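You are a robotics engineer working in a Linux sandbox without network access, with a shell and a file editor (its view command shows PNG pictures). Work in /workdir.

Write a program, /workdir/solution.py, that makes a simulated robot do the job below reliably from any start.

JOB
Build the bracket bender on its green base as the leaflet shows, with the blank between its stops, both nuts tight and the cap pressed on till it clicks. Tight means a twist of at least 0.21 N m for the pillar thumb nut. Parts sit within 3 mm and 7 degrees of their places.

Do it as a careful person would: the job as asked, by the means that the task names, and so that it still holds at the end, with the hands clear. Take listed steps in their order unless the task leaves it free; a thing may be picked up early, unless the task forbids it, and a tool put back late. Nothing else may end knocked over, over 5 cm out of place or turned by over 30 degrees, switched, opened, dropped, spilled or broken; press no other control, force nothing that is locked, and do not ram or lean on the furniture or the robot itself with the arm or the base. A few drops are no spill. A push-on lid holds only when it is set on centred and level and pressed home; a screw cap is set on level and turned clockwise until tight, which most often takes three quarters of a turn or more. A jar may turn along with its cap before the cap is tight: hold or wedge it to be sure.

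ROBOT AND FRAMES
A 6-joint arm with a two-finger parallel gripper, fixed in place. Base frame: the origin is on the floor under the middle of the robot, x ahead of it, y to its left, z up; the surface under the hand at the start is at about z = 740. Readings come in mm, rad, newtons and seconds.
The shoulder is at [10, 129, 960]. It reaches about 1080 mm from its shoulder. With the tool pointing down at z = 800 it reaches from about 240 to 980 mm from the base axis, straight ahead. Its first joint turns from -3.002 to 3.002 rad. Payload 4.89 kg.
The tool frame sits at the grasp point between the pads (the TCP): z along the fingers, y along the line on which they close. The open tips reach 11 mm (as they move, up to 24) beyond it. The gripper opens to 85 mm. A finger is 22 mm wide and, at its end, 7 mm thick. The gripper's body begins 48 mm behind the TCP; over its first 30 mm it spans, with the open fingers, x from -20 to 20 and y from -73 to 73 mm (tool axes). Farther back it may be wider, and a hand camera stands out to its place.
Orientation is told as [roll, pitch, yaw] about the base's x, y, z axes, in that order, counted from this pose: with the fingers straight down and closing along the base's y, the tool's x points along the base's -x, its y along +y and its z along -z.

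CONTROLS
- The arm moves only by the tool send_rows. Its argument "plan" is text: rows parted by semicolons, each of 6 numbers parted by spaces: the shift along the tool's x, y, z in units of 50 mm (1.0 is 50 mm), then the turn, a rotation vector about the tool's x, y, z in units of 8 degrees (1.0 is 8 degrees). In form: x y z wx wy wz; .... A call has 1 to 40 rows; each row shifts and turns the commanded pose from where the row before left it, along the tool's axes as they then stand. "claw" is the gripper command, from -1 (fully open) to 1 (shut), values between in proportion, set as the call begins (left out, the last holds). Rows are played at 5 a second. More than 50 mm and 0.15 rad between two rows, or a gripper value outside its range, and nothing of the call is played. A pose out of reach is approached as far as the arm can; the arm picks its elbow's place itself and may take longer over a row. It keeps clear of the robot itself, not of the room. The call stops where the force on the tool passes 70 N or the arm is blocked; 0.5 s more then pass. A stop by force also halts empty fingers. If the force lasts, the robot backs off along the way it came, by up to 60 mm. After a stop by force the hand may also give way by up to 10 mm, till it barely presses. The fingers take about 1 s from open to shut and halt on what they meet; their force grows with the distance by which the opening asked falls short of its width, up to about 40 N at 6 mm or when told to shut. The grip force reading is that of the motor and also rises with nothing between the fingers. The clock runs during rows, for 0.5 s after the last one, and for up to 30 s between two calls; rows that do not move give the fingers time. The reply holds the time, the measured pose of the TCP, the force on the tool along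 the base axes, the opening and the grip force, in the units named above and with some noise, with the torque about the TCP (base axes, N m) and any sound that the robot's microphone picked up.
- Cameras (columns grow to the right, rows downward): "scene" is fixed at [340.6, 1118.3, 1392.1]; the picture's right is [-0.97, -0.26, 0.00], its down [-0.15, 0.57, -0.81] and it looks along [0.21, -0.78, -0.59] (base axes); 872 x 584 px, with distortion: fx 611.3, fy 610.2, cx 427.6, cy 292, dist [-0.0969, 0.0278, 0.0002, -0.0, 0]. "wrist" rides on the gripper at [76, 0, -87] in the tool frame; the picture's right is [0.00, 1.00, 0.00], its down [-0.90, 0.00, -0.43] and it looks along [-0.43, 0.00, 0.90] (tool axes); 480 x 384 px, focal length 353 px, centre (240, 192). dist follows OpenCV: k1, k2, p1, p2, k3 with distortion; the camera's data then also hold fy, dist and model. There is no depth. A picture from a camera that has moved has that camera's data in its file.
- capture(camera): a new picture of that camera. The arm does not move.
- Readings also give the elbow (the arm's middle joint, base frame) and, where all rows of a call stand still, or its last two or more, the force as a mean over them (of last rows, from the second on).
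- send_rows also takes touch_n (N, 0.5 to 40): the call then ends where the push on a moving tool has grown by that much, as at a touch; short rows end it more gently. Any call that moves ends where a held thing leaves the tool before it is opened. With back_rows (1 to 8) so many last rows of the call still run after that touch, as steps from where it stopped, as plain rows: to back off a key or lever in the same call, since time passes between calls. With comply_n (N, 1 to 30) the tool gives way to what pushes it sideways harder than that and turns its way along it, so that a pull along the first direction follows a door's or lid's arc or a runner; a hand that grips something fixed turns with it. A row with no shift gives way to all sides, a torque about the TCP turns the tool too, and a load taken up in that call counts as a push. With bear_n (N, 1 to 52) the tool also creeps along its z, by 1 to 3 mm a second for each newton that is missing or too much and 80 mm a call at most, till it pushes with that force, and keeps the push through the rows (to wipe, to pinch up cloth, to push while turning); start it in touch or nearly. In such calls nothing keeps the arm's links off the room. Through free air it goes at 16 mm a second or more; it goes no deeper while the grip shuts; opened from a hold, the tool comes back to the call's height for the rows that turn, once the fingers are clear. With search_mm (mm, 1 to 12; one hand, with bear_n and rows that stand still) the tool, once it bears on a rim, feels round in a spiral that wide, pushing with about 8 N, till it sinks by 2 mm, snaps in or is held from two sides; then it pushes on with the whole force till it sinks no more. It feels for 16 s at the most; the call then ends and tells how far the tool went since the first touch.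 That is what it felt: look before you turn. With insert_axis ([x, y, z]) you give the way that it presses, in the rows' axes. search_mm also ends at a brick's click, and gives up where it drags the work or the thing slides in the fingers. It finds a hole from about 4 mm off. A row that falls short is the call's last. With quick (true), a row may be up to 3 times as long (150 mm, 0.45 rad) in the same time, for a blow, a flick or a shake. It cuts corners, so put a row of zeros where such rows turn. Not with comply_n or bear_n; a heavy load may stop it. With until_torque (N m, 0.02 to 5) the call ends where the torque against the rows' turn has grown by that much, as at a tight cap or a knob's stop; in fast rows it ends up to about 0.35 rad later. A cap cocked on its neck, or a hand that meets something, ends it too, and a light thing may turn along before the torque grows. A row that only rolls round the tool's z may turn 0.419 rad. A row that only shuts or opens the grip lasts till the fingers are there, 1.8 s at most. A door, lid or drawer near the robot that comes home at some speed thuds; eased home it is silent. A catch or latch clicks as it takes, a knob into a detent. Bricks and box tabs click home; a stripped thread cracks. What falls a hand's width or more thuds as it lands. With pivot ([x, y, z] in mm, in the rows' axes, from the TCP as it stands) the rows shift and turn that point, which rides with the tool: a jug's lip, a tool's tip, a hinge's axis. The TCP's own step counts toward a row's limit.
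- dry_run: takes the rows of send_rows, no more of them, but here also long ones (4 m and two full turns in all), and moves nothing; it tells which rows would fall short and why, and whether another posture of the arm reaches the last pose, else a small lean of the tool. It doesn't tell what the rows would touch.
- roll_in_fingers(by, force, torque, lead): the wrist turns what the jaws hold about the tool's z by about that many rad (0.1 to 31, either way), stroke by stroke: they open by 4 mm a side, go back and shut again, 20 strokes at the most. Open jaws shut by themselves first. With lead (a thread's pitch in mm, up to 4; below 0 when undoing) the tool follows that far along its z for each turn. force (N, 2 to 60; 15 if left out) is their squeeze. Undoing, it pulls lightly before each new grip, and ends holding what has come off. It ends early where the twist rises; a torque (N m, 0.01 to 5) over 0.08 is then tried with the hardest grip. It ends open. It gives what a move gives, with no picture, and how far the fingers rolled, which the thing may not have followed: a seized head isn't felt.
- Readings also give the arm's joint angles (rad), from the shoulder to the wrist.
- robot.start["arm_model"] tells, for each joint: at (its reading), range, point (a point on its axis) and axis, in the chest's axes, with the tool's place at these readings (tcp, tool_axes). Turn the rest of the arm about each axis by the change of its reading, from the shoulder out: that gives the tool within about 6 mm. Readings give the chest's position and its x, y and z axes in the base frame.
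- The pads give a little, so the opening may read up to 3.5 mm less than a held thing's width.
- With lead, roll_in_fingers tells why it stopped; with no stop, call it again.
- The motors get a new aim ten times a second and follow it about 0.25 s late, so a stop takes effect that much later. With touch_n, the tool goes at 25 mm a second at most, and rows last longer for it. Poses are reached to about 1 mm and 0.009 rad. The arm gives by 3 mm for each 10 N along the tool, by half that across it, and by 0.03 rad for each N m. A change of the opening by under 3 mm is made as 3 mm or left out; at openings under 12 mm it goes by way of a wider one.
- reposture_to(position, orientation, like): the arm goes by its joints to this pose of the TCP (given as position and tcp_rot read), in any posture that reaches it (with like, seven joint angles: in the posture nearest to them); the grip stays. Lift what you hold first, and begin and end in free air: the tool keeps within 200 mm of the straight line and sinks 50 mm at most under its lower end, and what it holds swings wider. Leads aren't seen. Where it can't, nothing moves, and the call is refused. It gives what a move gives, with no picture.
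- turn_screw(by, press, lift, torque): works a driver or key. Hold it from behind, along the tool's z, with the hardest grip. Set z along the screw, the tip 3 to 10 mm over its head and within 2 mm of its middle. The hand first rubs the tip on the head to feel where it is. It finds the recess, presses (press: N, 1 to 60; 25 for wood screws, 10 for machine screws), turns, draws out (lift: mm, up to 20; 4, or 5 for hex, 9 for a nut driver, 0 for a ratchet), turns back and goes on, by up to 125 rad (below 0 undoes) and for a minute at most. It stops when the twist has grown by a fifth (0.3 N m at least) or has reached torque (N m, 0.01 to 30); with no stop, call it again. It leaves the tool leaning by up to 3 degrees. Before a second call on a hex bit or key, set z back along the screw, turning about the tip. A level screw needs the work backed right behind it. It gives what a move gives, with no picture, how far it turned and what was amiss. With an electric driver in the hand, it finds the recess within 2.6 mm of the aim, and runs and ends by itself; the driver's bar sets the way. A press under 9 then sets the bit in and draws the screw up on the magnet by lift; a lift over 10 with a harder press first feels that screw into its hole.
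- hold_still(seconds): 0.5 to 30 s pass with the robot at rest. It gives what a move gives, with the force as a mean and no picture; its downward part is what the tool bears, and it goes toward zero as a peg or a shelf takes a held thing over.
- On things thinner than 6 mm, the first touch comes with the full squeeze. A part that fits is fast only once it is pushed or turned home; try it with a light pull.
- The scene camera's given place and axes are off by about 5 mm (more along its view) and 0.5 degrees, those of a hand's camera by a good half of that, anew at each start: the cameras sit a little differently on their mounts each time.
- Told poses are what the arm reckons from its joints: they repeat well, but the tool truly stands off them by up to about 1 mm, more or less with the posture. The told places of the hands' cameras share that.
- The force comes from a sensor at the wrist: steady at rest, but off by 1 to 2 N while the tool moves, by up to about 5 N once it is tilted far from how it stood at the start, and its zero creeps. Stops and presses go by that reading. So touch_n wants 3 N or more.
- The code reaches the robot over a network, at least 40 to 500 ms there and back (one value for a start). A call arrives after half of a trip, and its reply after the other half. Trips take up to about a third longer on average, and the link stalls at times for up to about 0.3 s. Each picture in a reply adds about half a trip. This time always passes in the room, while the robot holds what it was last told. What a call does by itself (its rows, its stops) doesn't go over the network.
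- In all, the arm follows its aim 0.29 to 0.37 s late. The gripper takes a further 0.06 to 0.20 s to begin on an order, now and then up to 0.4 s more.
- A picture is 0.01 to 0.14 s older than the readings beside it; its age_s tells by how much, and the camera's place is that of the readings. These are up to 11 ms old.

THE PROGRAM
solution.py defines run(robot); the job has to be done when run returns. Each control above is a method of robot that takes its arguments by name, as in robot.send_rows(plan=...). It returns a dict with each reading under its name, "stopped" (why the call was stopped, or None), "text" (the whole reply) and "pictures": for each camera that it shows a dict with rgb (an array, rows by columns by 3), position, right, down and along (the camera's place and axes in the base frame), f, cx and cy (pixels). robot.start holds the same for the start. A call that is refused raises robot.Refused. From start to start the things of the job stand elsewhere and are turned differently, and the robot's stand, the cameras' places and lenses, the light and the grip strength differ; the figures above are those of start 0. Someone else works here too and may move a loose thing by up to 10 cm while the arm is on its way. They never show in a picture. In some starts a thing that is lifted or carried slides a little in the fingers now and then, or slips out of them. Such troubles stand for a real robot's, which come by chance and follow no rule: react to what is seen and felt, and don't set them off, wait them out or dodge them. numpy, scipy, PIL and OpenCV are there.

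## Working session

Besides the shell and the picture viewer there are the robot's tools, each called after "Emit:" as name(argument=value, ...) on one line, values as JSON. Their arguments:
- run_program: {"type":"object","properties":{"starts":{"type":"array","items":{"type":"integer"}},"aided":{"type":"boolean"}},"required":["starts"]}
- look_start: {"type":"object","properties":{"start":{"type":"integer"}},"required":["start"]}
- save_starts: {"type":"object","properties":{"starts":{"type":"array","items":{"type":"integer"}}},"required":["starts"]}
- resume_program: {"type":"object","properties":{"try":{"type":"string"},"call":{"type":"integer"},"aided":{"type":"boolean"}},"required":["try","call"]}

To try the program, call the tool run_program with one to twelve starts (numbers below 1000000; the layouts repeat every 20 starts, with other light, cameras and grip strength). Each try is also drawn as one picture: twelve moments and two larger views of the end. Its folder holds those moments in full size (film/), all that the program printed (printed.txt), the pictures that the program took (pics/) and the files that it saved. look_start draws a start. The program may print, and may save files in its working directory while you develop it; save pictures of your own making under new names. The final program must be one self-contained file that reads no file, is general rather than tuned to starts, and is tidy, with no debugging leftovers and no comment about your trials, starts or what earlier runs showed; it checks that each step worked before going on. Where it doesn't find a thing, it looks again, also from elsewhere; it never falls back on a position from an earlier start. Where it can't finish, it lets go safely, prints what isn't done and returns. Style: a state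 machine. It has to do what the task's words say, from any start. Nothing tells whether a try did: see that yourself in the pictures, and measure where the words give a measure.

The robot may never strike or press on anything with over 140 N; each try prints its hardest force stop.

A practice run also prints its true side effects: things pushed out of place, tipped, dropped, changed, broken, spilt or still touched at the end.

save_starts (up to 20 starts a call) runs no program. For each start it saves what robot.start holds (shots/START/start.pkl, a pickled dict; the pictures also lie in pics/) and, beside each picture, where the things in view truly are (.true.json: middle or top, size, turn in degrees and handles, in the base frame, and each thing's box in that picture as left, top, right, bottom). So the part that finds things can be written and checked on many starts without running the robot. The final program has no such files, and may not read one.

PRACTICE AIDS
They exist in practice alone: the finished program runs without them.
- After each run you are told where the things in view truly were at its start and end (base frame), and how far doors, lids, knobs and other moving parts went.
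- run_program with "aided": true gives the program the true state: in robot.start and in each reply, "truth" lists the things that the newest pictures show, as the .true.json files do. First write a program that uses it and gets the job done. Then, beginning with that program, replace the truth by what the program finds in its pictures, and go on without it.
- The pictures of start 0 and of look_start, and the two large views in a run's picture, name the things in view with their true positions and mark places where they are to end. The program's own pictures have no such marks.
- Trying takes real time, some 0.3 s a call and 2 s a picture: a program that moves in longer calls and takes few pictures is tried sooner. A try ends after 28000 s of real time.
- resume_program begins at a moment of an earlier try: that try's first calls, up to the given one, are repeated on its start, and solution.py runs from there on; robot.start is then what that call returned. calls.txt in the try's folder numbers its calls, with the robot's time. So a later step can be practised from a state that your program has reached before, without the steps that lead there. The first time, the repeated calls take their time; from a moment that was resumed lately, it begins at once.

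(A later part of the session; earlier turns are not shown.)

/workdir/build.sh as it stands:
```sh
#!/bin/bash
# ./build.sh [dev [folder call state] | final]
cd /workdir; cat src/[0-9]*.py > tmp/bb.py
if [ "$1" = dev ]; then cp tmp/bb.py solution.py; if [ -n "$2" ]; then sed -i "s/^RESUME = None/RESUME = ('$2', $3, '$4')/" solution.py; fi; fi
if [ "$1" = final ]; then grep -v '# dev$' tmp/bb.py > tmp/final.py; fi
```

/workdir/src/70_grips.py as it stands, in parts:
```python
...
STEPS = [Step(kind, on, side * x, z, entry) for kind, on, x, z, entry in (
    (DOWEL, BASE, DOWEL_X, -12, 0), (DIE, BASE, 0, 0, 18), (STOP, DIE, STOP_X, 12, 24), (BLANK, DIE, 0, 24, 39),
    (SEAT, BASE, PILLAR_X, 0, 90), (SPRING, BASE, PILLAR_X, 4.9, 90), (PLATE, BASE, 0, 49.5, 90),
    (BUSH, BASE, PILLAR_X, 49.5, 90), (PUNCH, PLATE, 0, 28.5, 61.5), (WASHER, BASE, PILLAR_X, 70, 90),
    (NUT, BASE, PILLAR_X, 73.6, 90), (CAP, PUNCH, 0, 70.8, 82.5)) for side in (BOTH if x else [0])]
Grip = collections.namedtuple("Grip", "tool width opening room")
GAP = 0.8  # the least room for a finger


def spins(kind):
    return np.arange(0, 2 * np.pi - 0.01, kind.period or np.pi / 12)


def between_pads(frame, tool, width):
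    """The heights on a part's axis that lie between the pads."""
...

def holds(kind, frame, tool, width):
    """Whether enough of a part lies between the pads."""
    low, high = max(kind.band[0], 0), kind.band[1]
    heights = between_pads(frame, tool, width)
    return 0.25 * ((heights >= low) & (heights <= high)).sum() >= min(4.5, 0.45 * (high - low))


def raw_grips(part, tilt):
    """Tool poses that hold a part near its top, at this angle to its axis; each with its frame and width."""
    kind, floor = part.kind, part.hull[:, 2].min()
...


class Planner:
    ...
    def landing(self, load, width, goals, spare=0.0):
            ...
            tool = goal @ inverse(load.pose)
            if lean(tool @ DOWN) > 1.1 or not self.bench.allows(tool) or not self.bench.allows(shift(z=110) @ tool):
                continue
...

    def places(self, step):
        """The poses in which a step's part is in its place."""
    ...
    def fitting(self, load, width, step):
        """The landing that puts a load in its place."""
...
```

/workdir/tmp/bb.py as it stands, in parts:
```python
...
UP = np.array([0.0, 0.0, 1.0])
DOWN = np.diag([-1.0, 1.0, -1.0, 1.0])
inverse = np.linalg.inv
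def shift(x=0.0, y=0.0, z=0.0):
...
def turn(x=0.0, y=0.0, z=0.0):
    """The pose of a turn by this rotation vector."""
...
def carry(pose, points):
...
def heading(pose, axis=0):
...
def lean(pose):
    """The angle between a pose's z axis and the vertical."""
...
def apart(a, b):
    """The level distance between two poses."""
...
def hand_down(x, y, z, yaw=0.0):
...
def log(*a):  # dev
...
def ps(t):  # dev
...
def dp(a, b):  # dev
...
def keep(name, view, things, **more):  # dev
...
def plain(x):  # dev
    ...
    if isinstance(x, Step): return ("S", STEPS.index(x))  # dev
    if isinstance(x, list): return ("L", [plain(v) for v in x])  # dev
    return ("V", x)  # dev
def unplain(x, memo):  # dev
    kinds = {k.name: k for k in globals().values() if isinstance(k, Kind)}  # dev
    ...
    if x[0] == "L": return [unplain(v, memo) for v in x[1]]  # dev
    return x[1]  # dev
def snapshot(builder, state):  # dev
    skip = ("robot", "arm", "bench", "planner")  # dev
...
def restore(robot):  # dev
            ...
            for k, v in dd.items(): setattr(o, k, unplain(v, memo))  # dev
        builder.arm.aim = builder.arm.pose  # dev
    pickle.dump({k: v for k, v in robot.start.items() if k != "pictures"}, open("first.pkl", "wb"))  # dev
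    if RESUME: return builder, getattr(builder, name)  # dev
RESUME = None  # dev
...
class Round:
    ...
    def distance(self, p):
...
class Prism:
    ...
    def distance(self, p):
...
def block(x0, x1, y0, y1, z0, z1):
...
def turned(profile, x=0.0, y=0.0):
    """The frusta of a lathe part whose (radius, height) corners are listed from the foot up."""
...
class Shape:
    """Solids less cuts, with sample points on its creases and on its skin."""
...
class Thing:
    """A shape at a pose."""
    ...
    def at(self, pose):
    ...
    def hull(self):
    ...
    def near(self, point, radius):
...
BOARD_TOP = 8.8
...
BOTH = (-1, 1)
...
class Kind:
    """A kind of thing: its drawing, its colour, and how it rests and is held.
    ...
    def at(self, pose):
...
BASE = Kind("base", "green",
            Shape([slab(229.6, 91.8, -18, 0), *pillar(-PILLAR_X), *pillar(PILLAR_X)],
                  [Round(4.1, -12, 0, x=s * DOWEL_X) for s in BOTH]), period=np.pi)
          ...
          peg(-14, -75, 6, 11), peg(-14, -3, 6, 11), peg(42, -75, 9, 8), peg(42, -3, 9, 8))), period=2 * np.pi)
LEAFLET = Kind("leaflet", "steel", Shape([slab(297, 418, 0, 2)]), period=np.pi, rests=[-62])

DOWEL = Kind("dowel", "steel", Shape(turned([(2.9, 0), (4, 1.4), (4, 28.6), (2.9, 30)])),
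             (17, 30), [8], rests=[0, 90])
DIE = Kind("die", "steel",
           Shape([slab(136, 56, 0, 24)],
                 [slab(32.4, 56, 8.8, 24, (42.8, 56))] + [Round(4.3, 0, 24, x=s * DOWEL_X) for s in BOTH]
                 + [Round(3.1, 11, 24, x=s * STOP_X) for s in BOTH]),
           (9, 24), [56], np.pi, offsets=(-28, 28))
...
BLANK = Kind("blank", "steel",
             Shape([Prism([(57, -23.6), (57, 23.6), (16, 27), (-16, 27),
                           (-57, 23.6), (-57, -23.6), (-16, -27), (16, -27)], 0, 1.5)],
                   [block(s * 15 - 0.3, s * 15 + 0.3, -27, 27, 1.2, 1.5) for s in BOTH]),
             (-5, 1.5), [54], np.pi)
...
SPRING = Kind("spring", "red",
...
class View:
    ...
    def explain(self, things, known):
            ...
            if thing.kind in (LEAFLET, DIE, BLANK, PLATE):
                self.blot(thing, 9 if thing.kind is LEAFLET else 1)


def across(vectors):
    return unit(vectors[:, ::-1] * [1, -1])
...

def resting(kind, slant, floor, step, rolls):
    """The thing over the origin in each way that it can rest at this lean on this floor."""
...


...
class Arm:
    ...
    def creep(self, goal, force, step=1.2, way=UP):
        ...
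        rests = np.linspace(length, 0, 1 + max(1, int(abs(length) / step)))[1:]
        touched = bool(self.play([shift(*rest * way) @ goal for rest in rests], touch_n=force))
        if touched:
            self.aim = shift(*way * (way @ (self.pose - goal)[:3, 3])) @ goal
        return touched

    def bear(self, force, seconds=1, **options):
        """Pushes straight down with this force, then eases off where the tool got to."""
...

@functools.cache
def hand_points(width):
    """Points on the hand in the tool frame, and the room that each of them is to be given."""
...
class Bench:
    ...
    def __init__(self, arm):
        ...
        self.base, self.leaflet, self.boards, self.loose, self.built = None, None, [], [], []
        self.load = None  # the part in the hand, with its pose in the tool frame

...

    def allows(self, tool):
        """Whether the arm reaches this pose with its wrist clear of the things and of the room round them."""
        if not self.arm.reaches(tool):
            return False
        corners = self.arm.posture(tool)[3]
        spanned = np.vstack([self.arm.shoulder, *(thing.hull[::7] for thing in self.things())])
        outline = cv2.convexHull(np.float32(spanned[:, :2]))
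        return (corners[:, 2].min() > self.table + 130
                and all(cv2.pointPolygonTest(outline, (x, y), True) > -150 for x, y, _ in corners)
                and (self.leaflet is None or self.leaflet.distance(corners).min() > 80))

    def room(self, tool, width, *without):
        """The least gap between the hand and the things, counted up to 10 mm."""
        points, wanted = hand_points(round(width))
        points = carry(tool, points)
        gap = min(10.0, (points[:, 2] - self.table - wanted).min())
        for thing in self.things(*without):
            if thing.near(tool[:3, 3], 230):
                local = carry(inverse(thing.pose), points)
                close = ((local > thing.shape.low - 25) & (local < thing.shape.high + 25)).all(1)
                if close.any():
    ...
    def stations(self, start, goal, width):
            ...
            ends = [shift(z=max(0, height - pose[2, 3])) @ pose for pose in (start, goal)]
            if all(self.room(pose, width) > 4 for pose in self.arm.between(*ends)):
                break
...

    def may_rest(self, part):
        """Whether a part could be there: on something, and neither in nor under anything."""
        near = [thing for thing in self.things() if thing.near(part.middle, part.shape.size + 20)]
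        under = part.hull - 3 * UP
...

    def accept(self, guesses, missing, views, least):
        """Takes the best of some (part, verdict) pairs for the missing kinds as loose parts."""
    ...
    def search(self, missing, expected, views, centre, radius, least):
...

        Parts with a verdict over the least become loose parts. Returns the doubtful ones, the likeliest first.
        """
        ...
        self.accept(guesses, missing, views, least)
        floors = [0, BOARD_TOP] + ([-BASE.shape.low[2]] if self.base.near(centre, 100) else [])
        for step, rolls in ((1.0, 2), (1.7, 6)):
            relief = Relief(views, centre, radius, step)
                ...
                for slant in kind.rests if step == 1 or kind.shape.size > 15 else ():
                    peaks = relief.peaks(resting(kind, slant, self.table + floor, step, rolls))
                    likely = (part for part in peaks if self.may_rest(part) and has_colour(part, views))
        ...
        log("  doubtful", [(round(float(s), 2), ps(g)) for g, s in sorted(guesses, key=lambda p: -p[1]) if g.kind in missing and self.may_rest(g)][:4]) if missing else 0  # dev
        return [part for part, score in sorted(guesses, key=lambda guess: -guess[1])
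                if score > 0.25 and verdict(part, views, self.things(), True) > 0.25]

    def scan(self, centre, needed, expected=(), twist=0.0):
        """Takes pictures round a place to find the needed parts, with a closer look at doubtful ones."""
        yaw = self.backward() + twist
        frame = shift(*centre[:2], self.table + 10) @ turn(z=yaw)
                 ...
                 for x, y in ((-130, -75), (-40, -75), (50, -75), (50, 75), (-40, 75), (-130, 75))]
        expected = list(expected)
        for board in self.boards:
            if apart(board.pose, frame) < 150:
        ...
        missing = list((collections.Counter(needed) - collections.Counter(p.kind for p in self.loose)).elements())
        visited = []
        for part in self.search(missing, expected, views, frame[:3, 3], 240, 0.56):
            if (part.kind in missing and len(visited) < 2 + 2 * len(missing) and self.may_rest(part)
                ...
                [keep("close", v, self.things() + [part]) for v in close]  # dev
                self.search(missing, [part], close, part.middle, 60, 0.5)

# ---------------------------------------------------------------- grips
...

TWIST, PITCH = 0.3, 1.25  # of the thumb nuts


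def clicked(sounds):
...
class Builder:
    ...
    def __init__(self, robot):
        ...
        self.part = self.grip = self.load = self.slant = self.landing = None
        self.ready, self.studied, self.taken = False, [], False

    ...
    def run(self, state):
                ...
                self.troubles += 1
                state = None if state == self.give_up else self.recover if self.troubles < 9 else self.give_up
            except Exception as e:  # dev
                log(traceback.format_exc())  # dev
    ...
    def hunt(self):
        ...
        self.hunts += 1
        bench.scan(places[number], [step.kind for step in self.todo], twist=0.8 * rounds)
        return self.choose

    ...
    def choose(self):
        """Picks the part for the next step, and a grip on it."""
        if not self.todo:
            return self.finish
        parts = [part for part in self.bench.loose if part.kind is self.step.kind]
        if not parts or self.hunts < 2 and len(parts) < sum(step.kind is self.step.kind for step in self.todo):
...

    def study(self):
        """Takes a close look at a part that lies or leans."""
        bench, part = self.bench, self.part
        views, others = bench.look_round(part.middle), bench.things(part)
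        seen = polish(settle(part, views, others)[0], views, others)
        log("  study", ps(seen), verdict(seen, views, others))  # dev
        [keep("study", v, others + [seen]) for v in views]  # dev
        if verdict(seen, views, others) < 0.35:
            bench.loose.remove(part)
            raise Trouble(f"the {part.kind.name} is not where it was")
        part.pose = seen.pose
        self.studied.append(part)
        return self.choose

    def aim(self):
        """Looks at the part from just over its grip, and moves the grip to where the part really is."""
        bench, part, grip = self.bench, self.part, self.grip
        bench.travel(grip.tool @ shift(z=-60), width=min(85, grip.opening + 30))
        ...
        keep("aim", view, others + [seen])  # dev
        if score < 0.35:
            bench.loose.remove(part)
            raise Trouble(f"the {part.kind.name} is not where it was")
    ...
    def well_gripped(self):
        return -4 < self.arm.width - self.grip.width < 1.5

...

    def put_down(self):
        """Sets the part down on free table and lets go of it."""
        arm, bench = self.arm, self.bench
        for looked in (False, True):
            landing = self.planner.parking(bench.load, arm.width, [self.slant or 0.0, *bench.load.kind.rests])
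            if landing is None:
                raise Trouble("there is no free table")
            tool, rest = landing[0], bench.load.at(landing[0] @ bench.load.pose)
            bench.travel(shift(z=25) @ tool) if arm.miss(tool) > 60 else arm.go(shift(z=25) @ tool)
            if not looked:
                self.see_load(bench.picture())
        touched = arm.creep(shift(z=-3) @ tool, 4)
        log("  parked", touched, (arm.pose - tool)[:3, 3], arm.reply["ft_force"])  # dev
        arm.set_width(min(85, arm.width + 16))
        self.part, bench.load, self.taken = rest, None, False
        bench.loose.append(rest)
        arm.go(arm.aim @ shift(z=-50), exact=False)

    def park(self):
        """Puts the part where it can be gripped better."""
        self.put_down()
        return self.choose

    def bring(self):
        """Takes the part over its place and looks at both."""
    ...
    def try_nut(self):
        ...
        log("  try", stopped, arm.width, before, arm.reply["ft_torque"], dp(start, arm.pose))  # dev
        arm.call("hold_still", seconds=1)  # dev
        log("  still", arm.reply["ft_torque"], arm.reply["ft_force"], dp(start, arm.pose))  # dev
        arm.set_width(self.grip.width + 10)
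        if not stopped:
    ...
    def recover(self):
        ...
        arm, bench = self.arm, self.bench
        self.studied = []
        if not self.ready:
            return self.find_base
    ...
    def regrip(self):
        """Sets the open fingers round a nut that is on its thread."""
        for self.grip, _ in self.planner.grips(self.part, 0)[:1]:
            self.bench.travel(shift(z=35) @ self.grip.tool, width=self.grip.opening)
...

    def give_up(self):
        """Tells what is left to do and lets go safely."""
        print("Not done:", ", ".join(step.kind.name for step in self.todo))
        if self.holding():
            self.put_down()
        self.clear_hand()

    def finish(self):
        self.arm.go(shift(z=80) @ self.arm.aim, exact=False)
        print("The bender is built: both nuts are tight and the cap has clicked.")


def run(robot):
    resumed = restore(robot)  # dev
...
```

View /workdir/tmp/a.png

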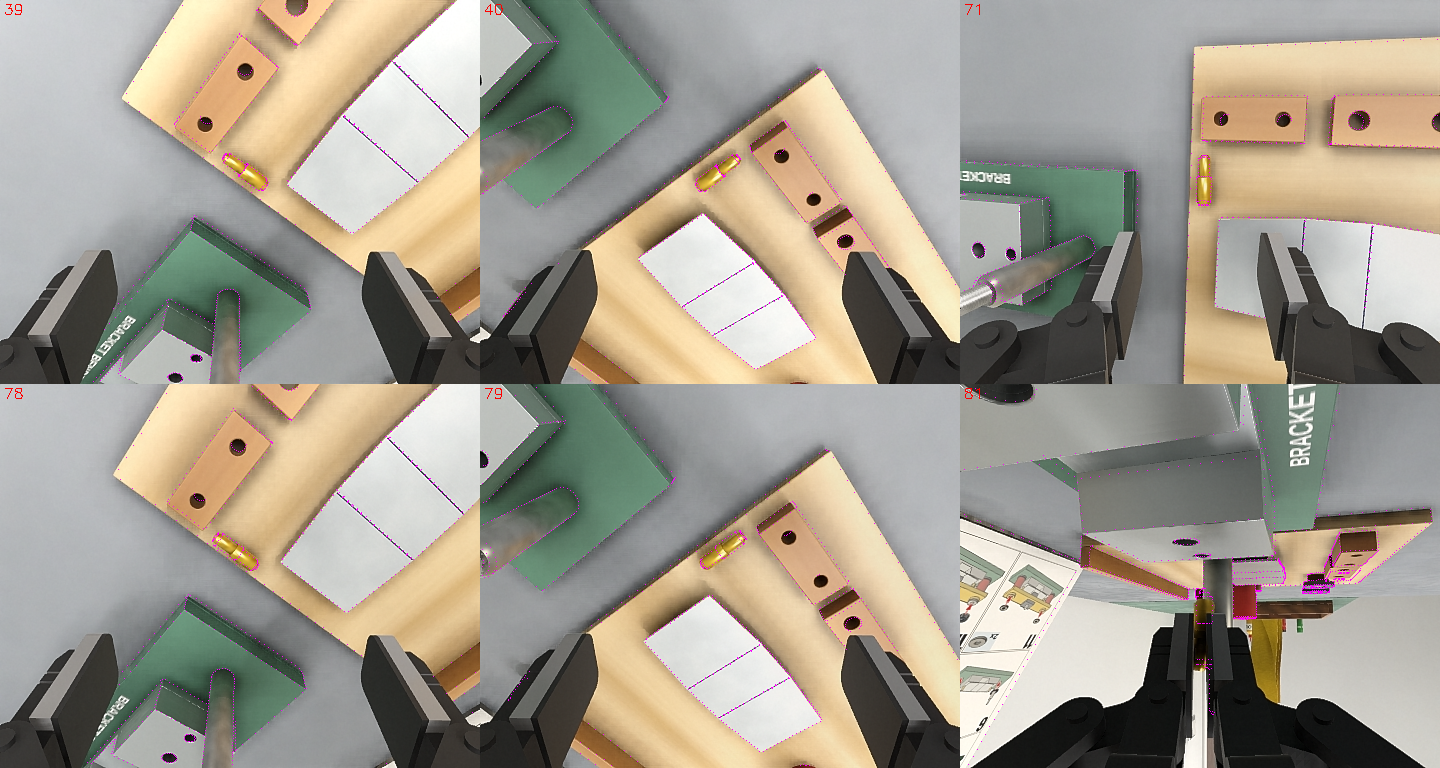

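```bash
cd /workdir/tmp; sed -n 25,50p ../runs/017_start74/log.txt | cut -c1-220; cat ../runs/017_*/replies.txt | grep -oE "stopped[^|;]*" | sed -E 's/row [0-9]+/row N/; s/[0-9]+ N/X N/' | sort | uniq -c | sort -rn | head; cat ../runs/017_*/replies.txt | grep -oE "[^|]*leant[^|]*" | sed -E 's/[0-9]+ N/X N/' | sort | uniq -c | head -5
```

```text
  polish stop (576.0 493.8 761.4) L7.3 Y-88.4 0.70 -> stop (576.0 493.8 761.4) L7.3 Y-88.4 0.69
  found stop (576.0 493.8 761.4) L7.3 Y-88.4 0.57
  polish die (717.2 552.7 759.4) L0.0 Y-89.8 0.56 -> die (717.3 552.7 759.4) L1.5 Y-89.8 0.59
  found die (717.2 552.7 759.4) L0.0 Y-89.8 0.54
  polish spring (685.4 753.7 753.6) L90.0 Y100.4 0.66 -> spring (685.8 753.9 753.0) L89.9 Y100.1 0.67
  found spring (685.4 753.7 753.6) L90.0 Y100.4 0.66
  polish dowel (649.0 638.7 762.8) L0.0 Y-0.2 0.60 -> dowel (649.2 638.7 762.6) L1.0 Y-0.2 0.60
  found dowel (649.0 638.7 762.8) L0.0 Y-0.2 0.60
  doubtful [(0.6, 'dowel (649.0 638.7 762.8) L0.0 Y-0.2'), (0.57, 'stop (576.0 493.8 761.4) L7.3 Y-88.4'), (0.54, 'stop (575.4 524.1 761.8) L0.0 Y-84.3'), (0.53, 'stop (575.5 524.1 761.9) L0.0 Y0.2')]
 close look at stop (575.4 524.1 761.8) L0.0 Y-84.3
  [v007 close]
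  [v008 close]
  polish stop (574.8 524.6 763.1) L0.0 Y6.7 0.53 -> stop (575.2 524.6 763.6) L3.1 Y6.7 0.63
  found stop (575.2 524.6 763.6) L3.1 Y6.7 0.51
  doubtful [(0.28, 'dowel (571.7 529.0 772.0) L0.0 Y-0.0'), (0.27, 'dowel (560.8 467.1 754.3) L0.0 Y-8.8'), (0.26, 'dowel (578.8 519.0 763.0) L0.0 Y-8.6'), (0.26, 'dowel (605.9 579.8 753.5) L101.1 Y171.9')]
 close look at dowel (561.9 456.7 742.8) L90.0 Y82.0
  [v009 close]
  [v010 close]
  doubtful [(0.36, 'dowel (562.3 456.7 743.1) L90.0 Y80.7'), (0.35, 'dowel (564.8 457.2 743.0) L90.0 Y-96.0'), (0.34, 'dowel (561.4 456.5 743.7) L90.0 Y88.1'), (0.23, 'dowel (568.1 482.8 763.7) L0.0 Y-0.0')]
 close look at dowel (604.9 373.7 763.1) L0.0 Y0.0
  [v011 close]
  [v012 close]
  doubtful [(0.41, 'dowel (612.9 325.8 761.0) L84.1 Y91.6'), (0.38, 'dowel (611.0 322.7 761.1) L90.0 Y-90.9'), (0.37, 'dowel (612.7 350.3 761.7) L90.0 Y-90.3'), (0.35, 'dowel (604.3 331.1 772.5) L0.0 Y-0.0')]
 close look at dowel (558.8 472.1 754.2) L0.0 Y0.0
  [v013 close]
  [v014 close]
     22 stopped in row N: the force on the tool changed by as much as was asked
     10 stopped in row N: the arm was blocked (forearm on something outside)
      6 stopped in row N: it sank and bears again, or is held from two sides
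      4 stopped in row N: the held thing left the tool
      2 stopped: the twist at the wrist rose to the torque asked for
      2 stopped in row N: the torque grew by the amount asked
     17  the forearm leant on something, up to X N 
```

```bash
cd /workdir/tmp; python vv.py 017_start74 2 1.5 9 10 raw
```

```text
(no output)
```

View /workdir/tmp/a.png

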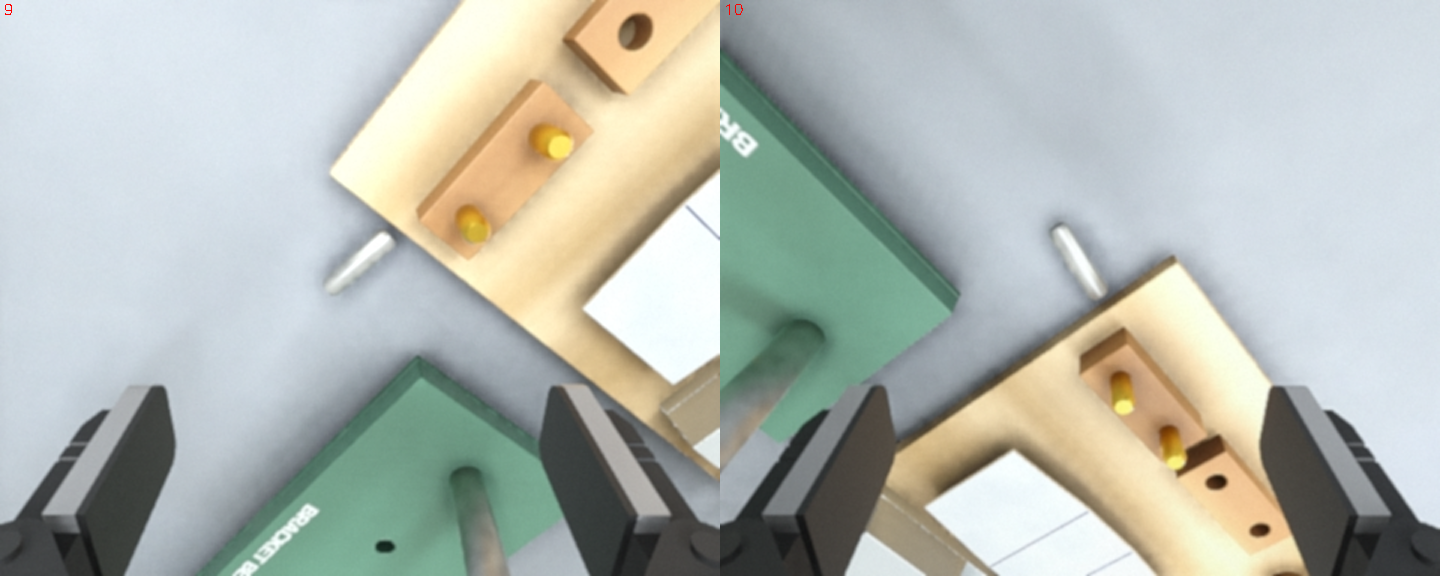

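```bash
cd /workdir/tmp; cat > t41.py <<'E'
from ts import *
def slim(r,e): return Shape(turned([(r-1.1,e),(r,e+1.4),(r,28.6-e),(r-1.1,30-e)]))
for folder,ns in (('017_start74',(9,10)),('017_start74',(11,12)),('017_start60',(18,19))):
    V=[lv(folder,n) for n in ns]; part=V[0].things[-1]; others=V[0].things[:-1]
    if ns[0]==11: part=DOWEL.at(shift(612.9,325.8,761)@turn(z=1.6)@turn(y=np.pi/2)@shift(z=-15))
    for r,e in ((4,0),(3.4,0),(3,0),(3,.7),(2.6,.7),(2.2,1)):
        t=Thing(slim(r,e),part.pose,DOWEL); s,sc=settle(t,V,others)
        print(folder,r,e,'%.2f'%sc,ps(s),'%.2f %.2f'%tuple(support(s,[v],others) for v in V))
E
python t41.py; grep -c . ../runs/017_start74/log.txt; grep -E "doubtful" ../runs/017_start74/log.txt | grep -oE "\(0\.[3-9][0-9]*, 'dowel \([0-9. ]+\) L[0-9]+" | awk '{print int($3+0.5+substr($3,2)), int($4+.5), int($5), $6, $1}' | sort | awk '{k=int($1/10)" "int($2/10)" "$4; n[k]++; if($5>m[k])m[k]=$5} END{for(k in n) print k,n[k],m[k]}' | sort -k5 -r | head -12
```

```text
017_start74 4 0 0.37 dowel (562.3 456.7 743.1) lean 90.0 yaw 80.7 0.34 0.39
017_start74 3.4 0 0.44 dowel (563.8 457.2 743.2) lean 90.0 yaw 83.9 0.36 0.52
017_start74 3 0 0.50 dowel (563.5 457.4 743.3) lean 90.0 yaw 82.0 0.42 0.59
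017_start74 3 0.7 0.48 dowel (563.6 458.0 743.2) lean 90.0 yaw 82.1 0.45 0.52
017_start74 2.6 0.7 0.43 dowel (563.2 456.4 743.6) lean 90.0 yaw 83.0 0.42 0.43
017_start74 2.2 1 0.48 dowel (562.4 456.4 742.5) lean 90.0 yaw 80.7 0.46 0.49
017_start74 4 0 0.40 dowel (613.1 325.7 760.8) lean 90.0 yaw 90.7 0.40 0.40
017_start74 3.4 0 0.48 dowel (612.3 325.7 761.0) lean 90.0 yaw 91.1 0.50 0.47
017_start74 3 0 0.61 dowel (612.1 325.6 760.8) lean 90.0 yaw 90.9 0.60 0.62
017_start74 3 0.7 0.68 dowel (612.1 324.8 760.5) lean 90.0 yaw 90.0 0.70 0.66
017_start74 2.6 0.7 0.61 dowel (611.8 322.2 761.3) lean 90.0 yaw 90.7 0.63 0.58
017_start74 2.2 1 0.51 dowel (612.2 322.7 760.4) lean 90.0 yaw 86.3 0.52 0.51
017_start60 4 0 0.72 dowel (596.4 459.6 744.4) lean 90.0 yaw 82.4 0.67 0.76
017_start60 3.4 0 0.66 dowel (597.0 459.5 744.6) lean 90.0 yaw 82.3 0.66 0.66
017_start60 3 0 0.61 dowel (597.1 459.4 745.3) lean 90.0 yaw 82.6 0.62 0.59
017_start60 3 0.7 0.55 dowel (596.9 459.7 744.8) lean 90.0 yaw 81.4 0.57 0.53
017_start60 2.6 0.7 0.69 dowel (597.9 460.0 744.9) lean 90.0 yaw 82.0 0.69 0.70
017_start60 2.2 1 0.55 dowel (599.1 460.0 743.1) lean 90.0 yaw 84.2 0.61 0.50
318
64 63 L0 1 (0.6,
56 45 L90 63 (0.5,
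18 8 L8 1 (0.47,
17 3 L10 1 (0.45,
61 35 L102 1 (0.44,
55 45 L90 2 (0.44,
19 18 L0 2 (0.44,
16 8 L90 2 (0.44,
61 30 L92 2 (0.43,
61 30 L90 14 (0.43,
61 32 L84 1 (0.41,
61 33 L90 10 (0.39,
```

```bash
cd /workdir/tmp; cat > t42.py <<'E'
from ts import *
for folder in ('017_start74','017_start60','017_start69'):
  for n in range(1,15):
    v=lv(folder,n); base=[t for t in v.things if t.kind is BASE][0]
    x,y=np.meshgrid(np.arange(-110,110,.5),np.arange(-44.5,44.5,.5)); P=np.stack([x,y,0*x],-1).reshape(-1,3); W=carry(base.pose,P)
    ok=v.shows(W+.3*UP,[base])
    if ok.mean()<.7: continue
    c=v.sample(v.rgb,v.project(W).reshape(*x.shape,2)).reshape(-1,3).astype(float)
    w=ok&(c[:,0]>170)&(abs(P[:,0])<75)&(abs(P[:,1])>15)
    if w.sum()>50: print(folder,n,np.percentile(P[w,0],[0.5,99.5]),np.percentile(P[w,1],[1,99]))
E
python t42.py | head
```

```text
017_start74 11 [-39.   40.5] [34.5 41. ]
017_start74 12 [-38.5  40.5] [34.5 41. ]
```

```bash
cd /workdir/tmp; cat > e40.py <<'E'
from ed import *
# ---- kit / view
sub('20_kit','''LEAFLET = Kind(''','''LETTERING = Shape([block(-42, 42, 33, 42, 0, 0.1), block(-42, 42, -42, -33, 0, 0.1)])  # on one side of the base
LEAFLET = Kind(''')
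sub('30_view','''                self.blot(thing, 9 if thing.kind is LEAFLET else 1)
''','''                self.blot(thing, 9 if thing.kind is LEAFLET else 1)
            if thing.kind is BASE:
                self.blot(Thing(LETTERING, thing.pose), 1)
''')
# ---- arm
sub('50_arm','''        touched = bool(self.play([shift(*rest * way) @ goal for rest in rests], touch_n=force))
        if touched:
            self.aim = shift(*way * (way @ (self.pose - goal)[:3, 3])) @ goal
        return touched
''','''        touched = bool(self.play([shift(*rest * way) @ goal for rest in rests], touch_n=force))
        on_line = shift(*way * (way @ (self.pose - goal)[:3, 3])) @ goal
        if touched and "changed" in self.reply["stopped"] and self.miss(on_line) < 7:
            self.aim = on_line
        return touched
''')
# ---- bench
func('60_bench','allows','''
    def allows(self, tool):
        """Whether the arm reaches this pose with its wrist clear of the things and of the room round them."""
        if not self.arm.reaches(tool):
            return False
        points, corners = self.landmarks(), self.arm.posture(tool)[3]
        outline = cv2.convexHull(np.float32(np.vstack([self.arm.shoulder, points])[:, :2]))
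        return (all(cv2.pointPolygonTest(outline, (x, y), True) > -150 for x, y, _ in corners)
                and self.clears_wrist(tool))

    def clears_wrist(self, tool):
        corners = self.arm.posture(tool)[3]
        gaps = np.linalg.norm(self.landmarks()[:, None] - corners, axis=2).min(0)
        return (corners[:, 2].min() > self.table + 130 and (gaps > WRIST_ROOM).all()
                and (self.leaflet is None or self.leaflet.distance(corners).min() > 80))

    def landmarks(self):
        """A few points on each thing."""
        return np.vstack([carry(thing.pose, thing.shape.points[::7]) for thing in self.things()])
''')
sub('60_bench','''@functools.cache
def hand_points''','''WRIST_ROOM = np.array([80, 80, 98])  # round each of the wrist's corners


@functools.cache
def hand_points''')
sub('60_bench','''            if all(self.room(pose, width) > 4 for pose in self.arm.between(*ends)):''','''            if all(self.room(pose, width) > 4 and self.clears_wrist(pose) for pose in self.arm.between(*ends)):''')
sub('60_bench','''        self.load = None  # the part''','''        self.guessed = []  # the poses at which parts were accepted in doubt
        self.load = None  # the part''')
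sub('60_bench','''    def accept(self, guesses''','''    def floors(self, centre, radius):
        """The heights of the level faces round a place on which a part may have come to rest."""
        tops = [self.table, self.table + BOARD_TOP] + [self.base.pose[2, 3]] * int(self.base.near(centre, radius))
        tops += [thing.pose[2, 3] + thing.kind.height for thing in self.things()
                 if thing.kind in (DIE, BLANK, PLATE) and thing.near(centre, radius)]
        return [top for k, top in enumerate(tops) if all(abs(top - other) > 2.5 for other in tops[:k])]

    def rivals(self, part):
        """The other ways in which a part might rest where it is seen."""
        kind, middle = part.kind, part.middle
        for slant, floor in itertools.product(kind.rests, self.floors(middle, 40)):
            if 0.1 < slant < 3 or not kind.period:
                rolls = np.arange(6 if kind.period else 1) * np.pi / 6
                for thing, yaw in itertools.product(laid(kind, slant, floor, rolls), (0, np.pi)[:1 + (0.1 < slant < 3)]):
                    rival = thing.at(shift(*middle[:2]) @ turn(z=heading(part.pose, 2) + yaw) @ thing.pose)
                    if abs(rival.middle[2] - middle[2]) < 7 and self.may_rest(rival, part):
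                        yield rival

    def accept(self, guesses''')
sub('60_bench','''    def may_rest(self, part):''','''    def may_rest(self, part, *without):''')
sub('60_bench','''for thing in self.things() if thing.near(part.middle, part.shape.size + 20)]''','''for thing in self.things(*without) if thing.near(part.middle, part.shape.size + 20)]''')
sub('60_bench','''        floors = [0, BOARD_TOP] + ([-BASE.shape.low[2]] if self.base.near(centre, 100) else [])
''','''        floors = self.floors(centre, min(radius, 100))[:None if self.built or radius < 100 else 3]
''')
sub('60_bench','''resting(kind, slant, self.table + floor, step, rolls)''','''resting(kind, slant, floor, step, rolls)''')
sub('60_bench','''        return [part for part, score in sorted(guesses, key=lambda guess: -guess[1])
                if score > 0.25 and verdict(part, views, self.things(), True) > 0.25]
''','''        return [(part, score) for part, score in sorted(guesses, key=lambda guess: -guess[1])
                if score > 0.25 and verdict(part, views, self.things(), True) > 0.25]
''')
sub('60_bench','''Returns the doubtful ones, the likeliest first.''','''Returns the doubtful guesses, the best first.''')
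sub('60_bench','''    def scan(self, centre, needed, expected=(), twist=0.0):
        """Takes pictures round a place to find the needed parts, with a closer look at doubtful ones."""
''','''    def scan(self, centre, needed, twist=0.0):
        """Takes pictures round a place to find the needed parts; returns the guesses that a closer look left in doubt."""
''')
sub('60_bench','''        expected = list(expected)
''','''        expected = []
''')
sub('60_bench','''        visited = []
        for part in self.search(''','''        visited, doubtful = [], []
        for part, _ in self.search(''')
sub('60_bench','''                self.search(missing, [part], close, part.middle, 60, 0.5)
''','''                doubtful += self.search(missing, [part], close, part.middle, 60, 0.5)
        return doubtful

    def venture(self, guesses):
        """Takes the best of some doubtful guesses as a loose part; one that was tried before counts less."""
        rated = [(part, score - 0.05 * sum(apart(part.pose, pose) < 35 for pose in self.guessed))
                 for part, score in guesses if self.may_rest(part)]
        for part, score in sorted(rated, key=lambda guess: -guess[1])[:1]:
            if score > 0.3:
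                log("  venture", ps(part), score)  # dev
                self.loose.append(part)
                self.guessed.append(part.pose)
''')
# ---- grips
func('70_grips','raw_grips','''
def side_grips(part, tilt):
    """Tool poses that hold a part by its sides, at this angle to its axis; each with its frame, width and load's pose."""
    kind, floor = part.kind, part.hull[:, 2].min()
    ends = [np.eye(4)] + ([shift(z=kind.height) @ turn(y=np.pi)] if kind in EITHER_WAY_UP else [])
    for pose in (part.pose @ end for end in ends):
        lying = abs(pose[2, 2]) < 0.7
        if kind.period:
            sides = [(k * np.pi / 2, kind.widths[k % 2]) for k in range(4) if k % 2 < len(kind.widths)]
        else:
            sides = [(np.arctan2(pose[2, 1], pose[2, 0]) + spin, kind.widths[0]) for spin in spins(kind)]
        for (spin, width), offset in itertools.product(sides, kind.offsets):
            frame = pose @ turn(z=spin) @ shift(x=offset)
            tool = (frame @ shift(z=np.mean(kind.band)) @ turn(y=tilt) @ DOWN
                    @ shift(z=min(8, width / 2) - tip_reach(width)))
            if lean(tool @ DOWN) > MOST_LEAN or abs(tool[2, 1]) > 0.65:
                continue
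            if lying:
                corners = carry(tool, [[x, y * (width / 2 + 10), tip_reach(width)] for x in (-11, 11) for y in BOTH])
                tool = shift(z=max(0, floor + GAP - corners[:, 2].min())) @ tool
            heights = between_pads(frame, tool, width)
            for deeper in (0, 3, 6, 9, 12, 15)[:len(heights) * (6 if lying else 1) and (6 if lying else 1)]:
                start = max(kind.band[0], kind.band[1] - np.ptp(heights)) - deeper
                yield shift(*frame[:3, 2] * (start - heights[0])) @ tool, frame, width, pose if kind.period else frame


def end_grips(part):
    """Tool poses that hold a lying round part by its ends; each with its frame, width and load's pose."""
    kind, floor = part.kind, part.hull[:, 2].min()
    frame = part.pose @ turn(z=np.arctan2(part.pose[2, 1], part.pose[2, 0]))
    for side, aside in itertools.product(BOTH, (0, -4, 4, -8, 8)):
        height = max(floor + GAP, part.middle[2] - 8) + tip_reach(kind.height)
        tool = hand_down(*part.middle[:2], height, heading(frame, 2) + side * np.pi / 2) @ shift(x=aside)
        yield tool, frame, kind.height, frame
''')
sub('70_grips','''            for deeper in (0, 3, 6, 9, 12, 15)[:len(heights) * (6 if lying else 1) and (6 if lying else 1)]:
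''','''            for deeper in () if len(heights) == 0 else range(0, 16 if lying else 1, 3):
''')
func('70_grips','holds','''
def holds(kind, frame, tool, width):
    """Whether enough of a part lies between the pads."""
    if abs(frame[:3, 2] @ tool[:3, 1]) > 0.9:
        return carry(inverse(tool) @ frame, [0, 0, 0])[2] < tip_reach(width) - 1
    low, high = max(kind.band[0], 0), kind.band[1]
    heights = between_pads(frame, tool, width)
    return 0.25 * ((heights >= low) & (heights <= high)).sum() >= min(4.5, 0.45 * (high - low))
''')
func('70_grips','grips','''
    def grips(self, part, candidates):
        """Those of the candidate grips for which there is room, the best first; each with its load."""
        found = []
        for tool, frame, width, pose in candidates:
            if not holds(part.kind, frame, tool, width) or not self.bench.allows(tool):
                continue
            for opening in np.minimum(width + np.array([14, 9, 5]), 85):
                lifted = tool
                for _ in range(3):
                    room = min(self.bench.room(lifted, w, part) for w in (width, opening))
                    if room >= GAP - 0.05:
                        break
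                    lifted = shift(z=GAP - room) @ lifted
                above = [lifted @ shift(z=-back) for back in (12, 30, 60)]
                if (room >= GAP - 0.05 and holds(part.kind, frame, lifted, width) and self.bench.allows(above[-1])
                        and all(self.bench.room(pose, opening, part) > GAP for pose in above)):
                    room = self.bench.room(above[0], opening, part) + min(room, 2)
                    overhang = np.linalg.norm((carry(lifted, [0, 0, tip_reach(width) - 4]) - part.middle)[:2])
                    merit = (self.merit(lifted, room) + 0.2 * (opening - width) - 0.5 * (lifted - tool)[2, 3]
                             - 0.15 * overhang)
                    found.append((merit, Grip(lifted, width, opening, room), part.at(inverse(lifted) @ pose)))
                    break
        return [pair[1:] for pair in sorted(found, key=lambda entry: -entry[0])]
''')
sub('70_grips','lean(tool @ DOWN) > 1.1 or not self.bench.allows(tool) or','lean(tool @ DOWN) > MOST_LEAN or not self.bench.allows(tool) or')
func('70_grips','parking','''
    def parking(self, load, width, slant, spare=0.0):
        """The landing that puts a load on free table at this lean; the thin blank goes on its rails."""
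        bench, kind = self.bench, load.kind
        if kind is BLANK:
            rails = [home.pose @ turn(z=spin) for home in bench.homes() if home.kind is kind for spin in spins(kind)]
            return self.landing(load, width, rails, spare)
        rests = []
        for rest in laid(kind, slant, bench.table, np.arange(4) * np.pi / 2):
            tool = rest.pose @ inverse(load.pose)
            lowest = carry(tool, hand_points(round(width))[0])[:, 2].min()
            if lean(tool @ DOWN) <= MOST_LEAN and lowest + spare > bench.table + 0.4:
                rests.append(rest.pose)
        for spot in self.free_spots(kind) if rests else ():
            outward = np.arctan2(*(spot - self.arm.shoulder)[1::-1])
            yaws = [-2, -1.57, -1.15, 1.15, 1.57, 2] if np.sin(slant) > 0.5 else np.arange(12) * np.pi / 6
            goals = [shift(*spot[:2]) @ turn(z=outward + yaw) @ rest for yaw in yaws for rest in rests]
            landing = self.landing(load, width, goals, spare)
            if landing:
                return landing

    def free_spots(self, kind):
        """Places before the base with room for a part, the freest first."""
        bench, size = self.bench, kind.shape.size
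        frame = shift(*bench.base.middle[:2], bench.table + 5) @ turn(z=bench.backward())
        spots = carry(frame, [[-x, y, 0] for x in (200, 240) for y in (0, -60, 60, -120, 120)])
        free = np.min([thing.distance(spots) for thing in bench.things()], 0).clip(0, 70 + size)
        return [spots[k] for k in np.argsort(-free, kind="stable")[:5] if free[k] > size + 8]
''')
func('70_grips','plan','''
    def options(self, part):
        """The ways to deal with a part, the best first: a lean at which to park it, or None, and the grips for that."""
        yield None, side_grips(part, 0)
        slant = min(lean(part.pose), np.pi - lean(part.pose) if part.kind in EITHER_WAY_UP else np.pi)
        for tilt in sorted(TILTS, key=lambda tilt: abs(tilt - slant / 2)):
            yield 0.0, itertools.chain(*(side_grips(part, side * tilt) for side in (BOTH if tilt else [0])))
        for rest in (rest for rest in part.kind.rests if 1 < rest < 2):
            for tilt in rest + SWINGS:
                yield rest, itertools.chain(*(side_grips(part, side * tilt) for side in BOTH))
            if not part.kind.period and abs(slant - np.pi / 2) < 0.1:
                yield rest, end_grips(part)

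    def plan(self, part, step):
        """A grip and its load, and the lean at which the part is to be parked first, or None if it needn't be."""
        for slant, candidates in self.options(part):
            for grip, load in self.grips(part, candidates)[:12]:
                if slant is None:
                    landing = self.fitting(load, grip.width, step)
                else:
                    landing = self.parking(load, grip.width, slant, 0.5 if slant else 0)
                if landing and (lean(grip.tool @ DOWN) + lean(landing[0] @ DOWN) < 0.2 or self.arm.can(grip.tool, landing[0])):
                    log("  plan", ps(part), "slant", slant, "open", grip.opening, "room", grip.room, "lean", np.degrees(lean(grip.tool @ DOWN)), np.degrees(lean(landing[0] @ DOWN)), "short", landing[1], "load", load.pose[:3, 3])  # dev
                    return grip, load, slant
''')
s=open('/workdir/src/70_grips.py').read(); s=s[:s.index('\n\nTILTS =')]
open('/workdir/src/70_grips.py','w').write(s)
sub('70_grips','''GAP = 0.8  # the least room for a finger
''','''GAP = 0.8  # the least room for a finger
MOST_LEAN = 1.1  # of the hand
TILTS = np.radians([0, 15, 25, 35, 45, 55])  # of the hand against a part's axis, to stand the part up
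SWINGS = np.radians([0, -15, 15, -30, 30, 45])  # of the hand against the vertical, to lay a part down
EITHER_WAY_UP = (DOWEL, SEAT, SPRING, WASHER)
''')
# ---- build
sub('80_build','''        self.ready, self.studied, self.taken = False, [], False''','''        self.ready, self.studied, self.taken = False, {}, False''')
sub('80_build','''        self.studied = []
''','''        self.studied = {}
''')
sub('80_build','''                state = None if state == self.give_up else self.recover if self.troubles < 9 else self.give_up
''','''                after = {self.set_aside: self.withdraw, self.withdraw: None}
                state = after.get(state, self.recover if self.troubles < TRIES else self.give_up)
''')
sub('80_build','''TWIST, PITCH = 0.3, 1.25  # of the thumb nuts
''','''TWIST, PITCH = 0.3, 1.25  # of the thumb nuts
TRIES = 14  # the troubles and detours that one step may take
''')
sub('80_build','''        bench.scan(places[number], [step.kind for step in self.todo], twist=0.8 * rounds)
''','''        doubtful = bench.scan(places[number], [step.kind for step in self.todo], twist=0.8 * rounds)
        if all(part.kind is not self.step.kind for part in bench.loose):
            bench.venture([guess for guess in doubtful if guess[0].kind is self.step.kind])
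''')
sub('80_build','''        if not self.todo:
            return self.finish
''','''        if not self.todo or self.troubles >= TRIES:
            return self.give_up if self.todo else self.finish
''')
func('80_build','study','''
    def study(self):
        """Takes a close look at a part that may lie or lean."""
        bench, part = self.bench, self.part
        views, others = bench.look_round(part.middle), bench.things(part)
        guesses = [settle(guess, views, others) for guess in (part, *bench.rivals(part))]
        for g, s in guesses: log("   rival", ps(g), s)  # dev
        seen = polish(max(guesses, key=lambda guess: guess[1])[0], views, others)
        self.studied[part] = verdict(seen, views, others)
        log("  study", ps(seen), self.studied[part])  # dev
        [keep("study", v, others + [seen]) for v in views]  # dev
        if self.studied[part] < 0.3:
            bench.loose.remove(part)
            raise Trouble(f"the {part.kind.name} is not where it was")
        part.pose = seen.pose
        return self.choose
''')
sub('80_build','''        if score < 0.35:
            bench.loose.remove(part)''','''        if score < min(0.35, 0.65 * self.studied.get(part, 1)):
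            bench.loose.remove(part)''')
sub('80_build','''        return -4 < self.arm.width - self.grip.width < 1.5''','''        squash = 8 if self.step.kind in (SPRING, CAP) else 4
        return -squash < self.arm.width - self.grip.width < 1.5''')
func('80_build','put_down','''
    def put_down(self):
        """Sets the part down on free table, at the planned lean or else as it can be done, and lets go of it."""
        arm, bench, width = self.arm, self.bench, max(self.arm.width, self.grip.width)
        for looked in (False, True):
            ways = [(slant, 3) for slant in (self.slant or 0.0, *bench.load.kind.rests)]
            ways.append((lean(DOWN @ bench.load.pose), 30))
            landing = next(filter(None, (self.planner.parking(bench.load, width, *way) for way in ways)), None)
            if landing is None:
                raise Trouble("there is no free table")
            (tool, short), rest = landing, bench.load.at(landing[0] @ bench.load.pose)
            above = shift(z=short + 20) @ tool
            bench.travel(above) if arm.miss(above) > 40 else arm.go(above)
            if not looked:
                self.see_load(bench.picture())
        touched = arm.creep(shift(z=short - 5) @ tool, 3, 0.8)
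        log("  parked", touched, ps(rest), short, (arm.pose - tool)[:3, 3], arm.reply["ft_force"])  # dev
        arm.set_width(min(85, width + 14))
        self.part, bench.load, self.taken = rest, None, False
        bench.loose.append(rest)
        arm.go(arm.aim @ shift(z=-50), exact=False)
''')
sub('80_build','''        self.put_down()
        return self.choose
''','''        self.put_down()
        self.troubles += 1
        return self.choose
''')
sub('80_build','''self.planner.grips(self.part, 0)[:1]''','''self.planner.grips(self.part, side_grips(self.part, 0))[:1]''')
func('80_build','give_up','''
    def give_up(self):
        print("Not done:", ", ".join(step.kind.name for step in self.todo))
        return self.set_aside if self.holding() else self.withdraw

    def set_aside(self):
        self.arm.creep(shift(z=self.clearance()) @ self.arm.aim, 20, 4)
        self.put_down()
        return self.withdraw

    def withdraw(self):
        self.clear_hand()
''')
sub('80_build','''        arm.call("hold_still", seconds=1)  # dev
        log("  still", arm.reply["ft_torque"], arm.reply["ft_force"], dp(start, arm.pose))  # dev
''','')
sub('05_dev','''    if isinstance(x, list): return ("L", [plain(v) for v in x])  # dev
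''','''    if isinstance(x, list): return ("L", [plain(v) for v in x])  # dev
    if isinstance(x, dict): return ("D", [(plain(k), v) for k, v in x.items()])  # dev
''')
sub('05_dev','''    return x[1]  # dev
''','''    if x[0] == "D": return {unplain(k, memo): v for k, v in x[1]}  # dev
    return x[1]  # dev
''')
sub('05_dev','''        builder.arm.aim = builder.arm.pose  # dev
''','''        builder.arm.aim = builder.arm.pose  # dev
        if isinstance(builder.studied, list): builder.studied = {k: 0.7 for k in builder.studied}  # dev
''')
E
python e40.py; cd ..; ./build.sh dev; python tmp/lint.py
cat > tmp/t43.py <<'E'
from ts import *
for folder,k in (('017_start60',2),('017_start76',None),('017_start71',None),('017_start66',None),('017_start72',None),('017_start69',None),('017_start74',0),('017_start64',0),('017_start67',0),('017_start79',0),('017_start61',0)):
    b=state(folder,'choose',k or 0); be=b.bench
    for part in [t for t in be.loose if lean(t.pose)>.2]:
        step=[s for s in STEPS if s.kind is part.kind][-1]; t0=time.time()
        print(folder[-2:],end=''); r=b.planner.plan(part,step)
        if not r: print(' NO PLAN',ps(part))
        print('      %.1fs'%(time.time()-t0))
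E
cd tmp; python t43.py | cut -c1-190 | paste - -
```

```text
60  plan stop (537.8 450.3 743.9) L90.0 Y-84.9 slant 1.57 open 21.80 room 4.62 lean 0.00 0.00 short 0.00 load [-10.75    0.     21.666]	      0.4s
60  plan dowel (596.5 459.6 744.2) L90.0 Y82.4 slant 0.00 open 22 room 3.82 lean 35.00 55.00 short 0.00 load [-8.5    0.    35.115]	      0.8s
76  plan cap (505.2 261.8 755.3) L90.0 Y67.6 slant 0.00 open 43.60 room 7.01 lean 45.00 45.00 short 0.00 load [10.783 -0.    26.708]	      0.6s
76  plan bush (468.5 4.8 752.9) L66.1 Y-172.4 slant 1.15 open 44 room 12.00 lean 0.13 0.00 short 0.00 load [-9.135 -0.    19.967]	      0.4s
76  plan spring (689.7 816.8 753.9) L90.0 Y89.0 slant 0.00 open 42.80 room 4.71 lean 35.00 55.00 short 0.00 load [-28.916   0.     36.221]	      0.4s
76 NO PLAN stop (554.3 534.5 753.6) lean 88.0 yaw 1.4	      1.4s
71  plan stop (544.3 472.3 744.7) L90.0 Y-98.5 slant 1.57 open 21.80 room 5.17 lean 0.00 0.00 short 0.00 load [-10.75   0.    21.76]	      0.4s
66  plan punch (584.5 122.8 765.3) L82.1 Y89.0 slant 0.00 open 57.80 room 3.94 lean 45.20 45.00 short 0.00 load [19.869 -0.717 36.266]	      0.2s
66  plan spring (685.2 658.0 754.7) L90.0 Y81.3 slant 0.00 open 42.80 room 4.51 lean 37.70 55.00 short 0.00 load [-18.034  -1.448  35.2  ]	      0.5s
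72  plan spring (617.7 616.7 754.1) L90.0 Y93.2 slant 0.00 open 42.80 room 10.80 lean 37.70 55.00 short 0.00 load [-18.185  -1.378  34.984]	      0.5s
72  plan cap (509.5 37.8 755.6) L18.7 Y1.1 slant None open 43.60 room 11.94 lean 18.67 0.17 short 0.00 load [ 0.     0.    27.675]	      0.3s
69  plan spring (666.6 814.0 754.0) L90.0 Y92.2 slant 0.00 open 42.80 room 7.03 lean 35.00 55.00 short 0.00 load [-21.544   0.     31.059]	      0.6s
74  plan spring (685.4 753.7 753.6) L90.0 Y100.4 slant 0.00 open 37.80 room 2.78 lean 46.92 45.00 short 0.00 load [12.128  1.473 35.878]	      0.3s
64  plan spring (250.2 829.2 755.3) L90.0 Y133.4 slant 0.00 open 42.80 room 9.86 lean 45.00 45.00 short 0.00 load [17.183 -0.    33.157]	      0.7s
64  plan spring (197.1 779.4 755.6) L90.0 Y142.1 slant 0.00 open 42.80 room 11.34 lean 45.00 45.00 short 0.00 load [17.183 -0.    33.157]	      0.7s
64 NO PLAN cap (878.5 454.7 758.7) lean 95.9 yaw -35.0	      0.6s
67  plan spring (466.4 474.1 753.6) L90.0 Y160.4 slant 0.00 open 42.80 room 10.80 lean 45.00 45.00 short 0.00 load [17.019  0.    33.321]	      0.6s
79  plan spring (704.3 768.8 754.2) L90.0 Y93.9 slant 0.00 open 42.80 room 4.87 lean 46.92 45.00 short 0.00 load [16.467  2.241 44.267]	      0.6s
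61  plan bush (516.9 -566.9 752.4) L66.2 Y-156.7 slant 0.00 open 44 room 10.80 lean 17.16 55.00 short 0.00 load [-13.355   0.217  26.241]	      0.5s
```

```bash
cd /workdir/tmp; cat > t40.py <<'E'
from ts import *
folder=sys.argv[1]; k=int(sys.argv[2]); kind=KN[sys.argv[3]]
b=state(folder,'choose',k); be=b.bench; P=b.planner
for part in [t for t in be.loose if t.kind is kind and lean(t.pose)>.1]:
  print(ps(part))
  for tilt in np.radians([60,75,90,105,120]):
    out=[]
    for tool,frame,width,pose in side_grips(part,tilt):
        if abs(tool[2,1])>.1: continue
        pts,wanted=hand_points(round(width+5)); W=carry(tool,pts)
        worst=min(((t.distance(W)-wanted).min(),t.kind.name,pts[(t.distance(W)-wanted).argmin()].round().tolist()) for t in be.things(part))
        out.append('%s%s%.1f %s%s'%('' if be.allows(tool) else 'X','' if holds(kind,frame,tool,width) else 'h',*worst))
    print(round(np.degrees(tilt)),out[::2])
E
python t40.py 017_start76 0 stop; grep -E "cap" ../runs/017_start64/log.txt | head -8 | cut -c1-250;  grep -A1 "^== 4 " survey.txt | cut -c1-100; grep -A18 "^== 4 " survey.txt | grep -E "punch|bush"
```

```text
stop (554.3 534.5 753.6) lean 88.0 yaw 1.4
60 ['-3.8 base[5.0, 64.0, -52.0]', '-4.4 base[15.0, 64.0, -52.0]', 'h-4.6 base[20.0, 64.0, -59.0]']
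75 ['-2.9 dowel[2.0, 15.0, 18.0]', '-3.5 dowel[8.0, 17.0, 18.0]', 'h-1.3 dowel[11.0, 14.0, 8.0]']
90 ['-1.8 dowel[-6.0, 15.0, 18.0]', '-2.9 dowel[2.0, 15.0, 18.0]', '-3.4 dowel[8.0, 17.0, 18.0]']
105 ['-2.6 dowel[-2.0, 15.0, 18.0]', '-2.3 dowel[2.0, 15.0, 18.0]', 'h-2.4 dowel[8.0, 17.0, 18.0]']
120 ['-2.9 dowel[-8.0, 17.0, 18.0]', '-2.1 dowel[2.0, 15.0, 18.0]', 'h-2.5 dowel[6.0, 15.0, 18.0]']
  polish cap (878.5 454.7 758.7) L95.9 Y-35.0 0.70 -> cap (878.1 454.2 758.2) L96.0 Y-35.2 0.70
  found cap (878.5 454.7 758.7) L95.9 Y-35.0 0.62
== 4 [560.0, 25.7, 1043.7] [0.0, 0.0, -0.002] chest [-0.0, 0.1, 960.0] scene [ 333.1   88.5 1819.3] 
    bender base [525.0, 453.0, 794.0] [230.0, 92.0, 108.0] 40.0 0 [740.0, 848.0]
    punch plate [753.0, 329.0, 763.0] [220.0, 54.0, 12.0] -44.0 0 [757.0, 769.0]
    forming punch [641.0, 335.0, 776.0] [44.0, 36.0, 54.0] -44.0 0 [749.0, 803.0]
    guide bush [631.0, 252.0, 759.0] [30.0, 30.0, 20.0] 97.0 0 [749.0, 768.0]
    guide bush [692.0, 286.0, 759.0] [30.0, 30.0, 20.0] -44.0 0 [749.0, 768.0]
```

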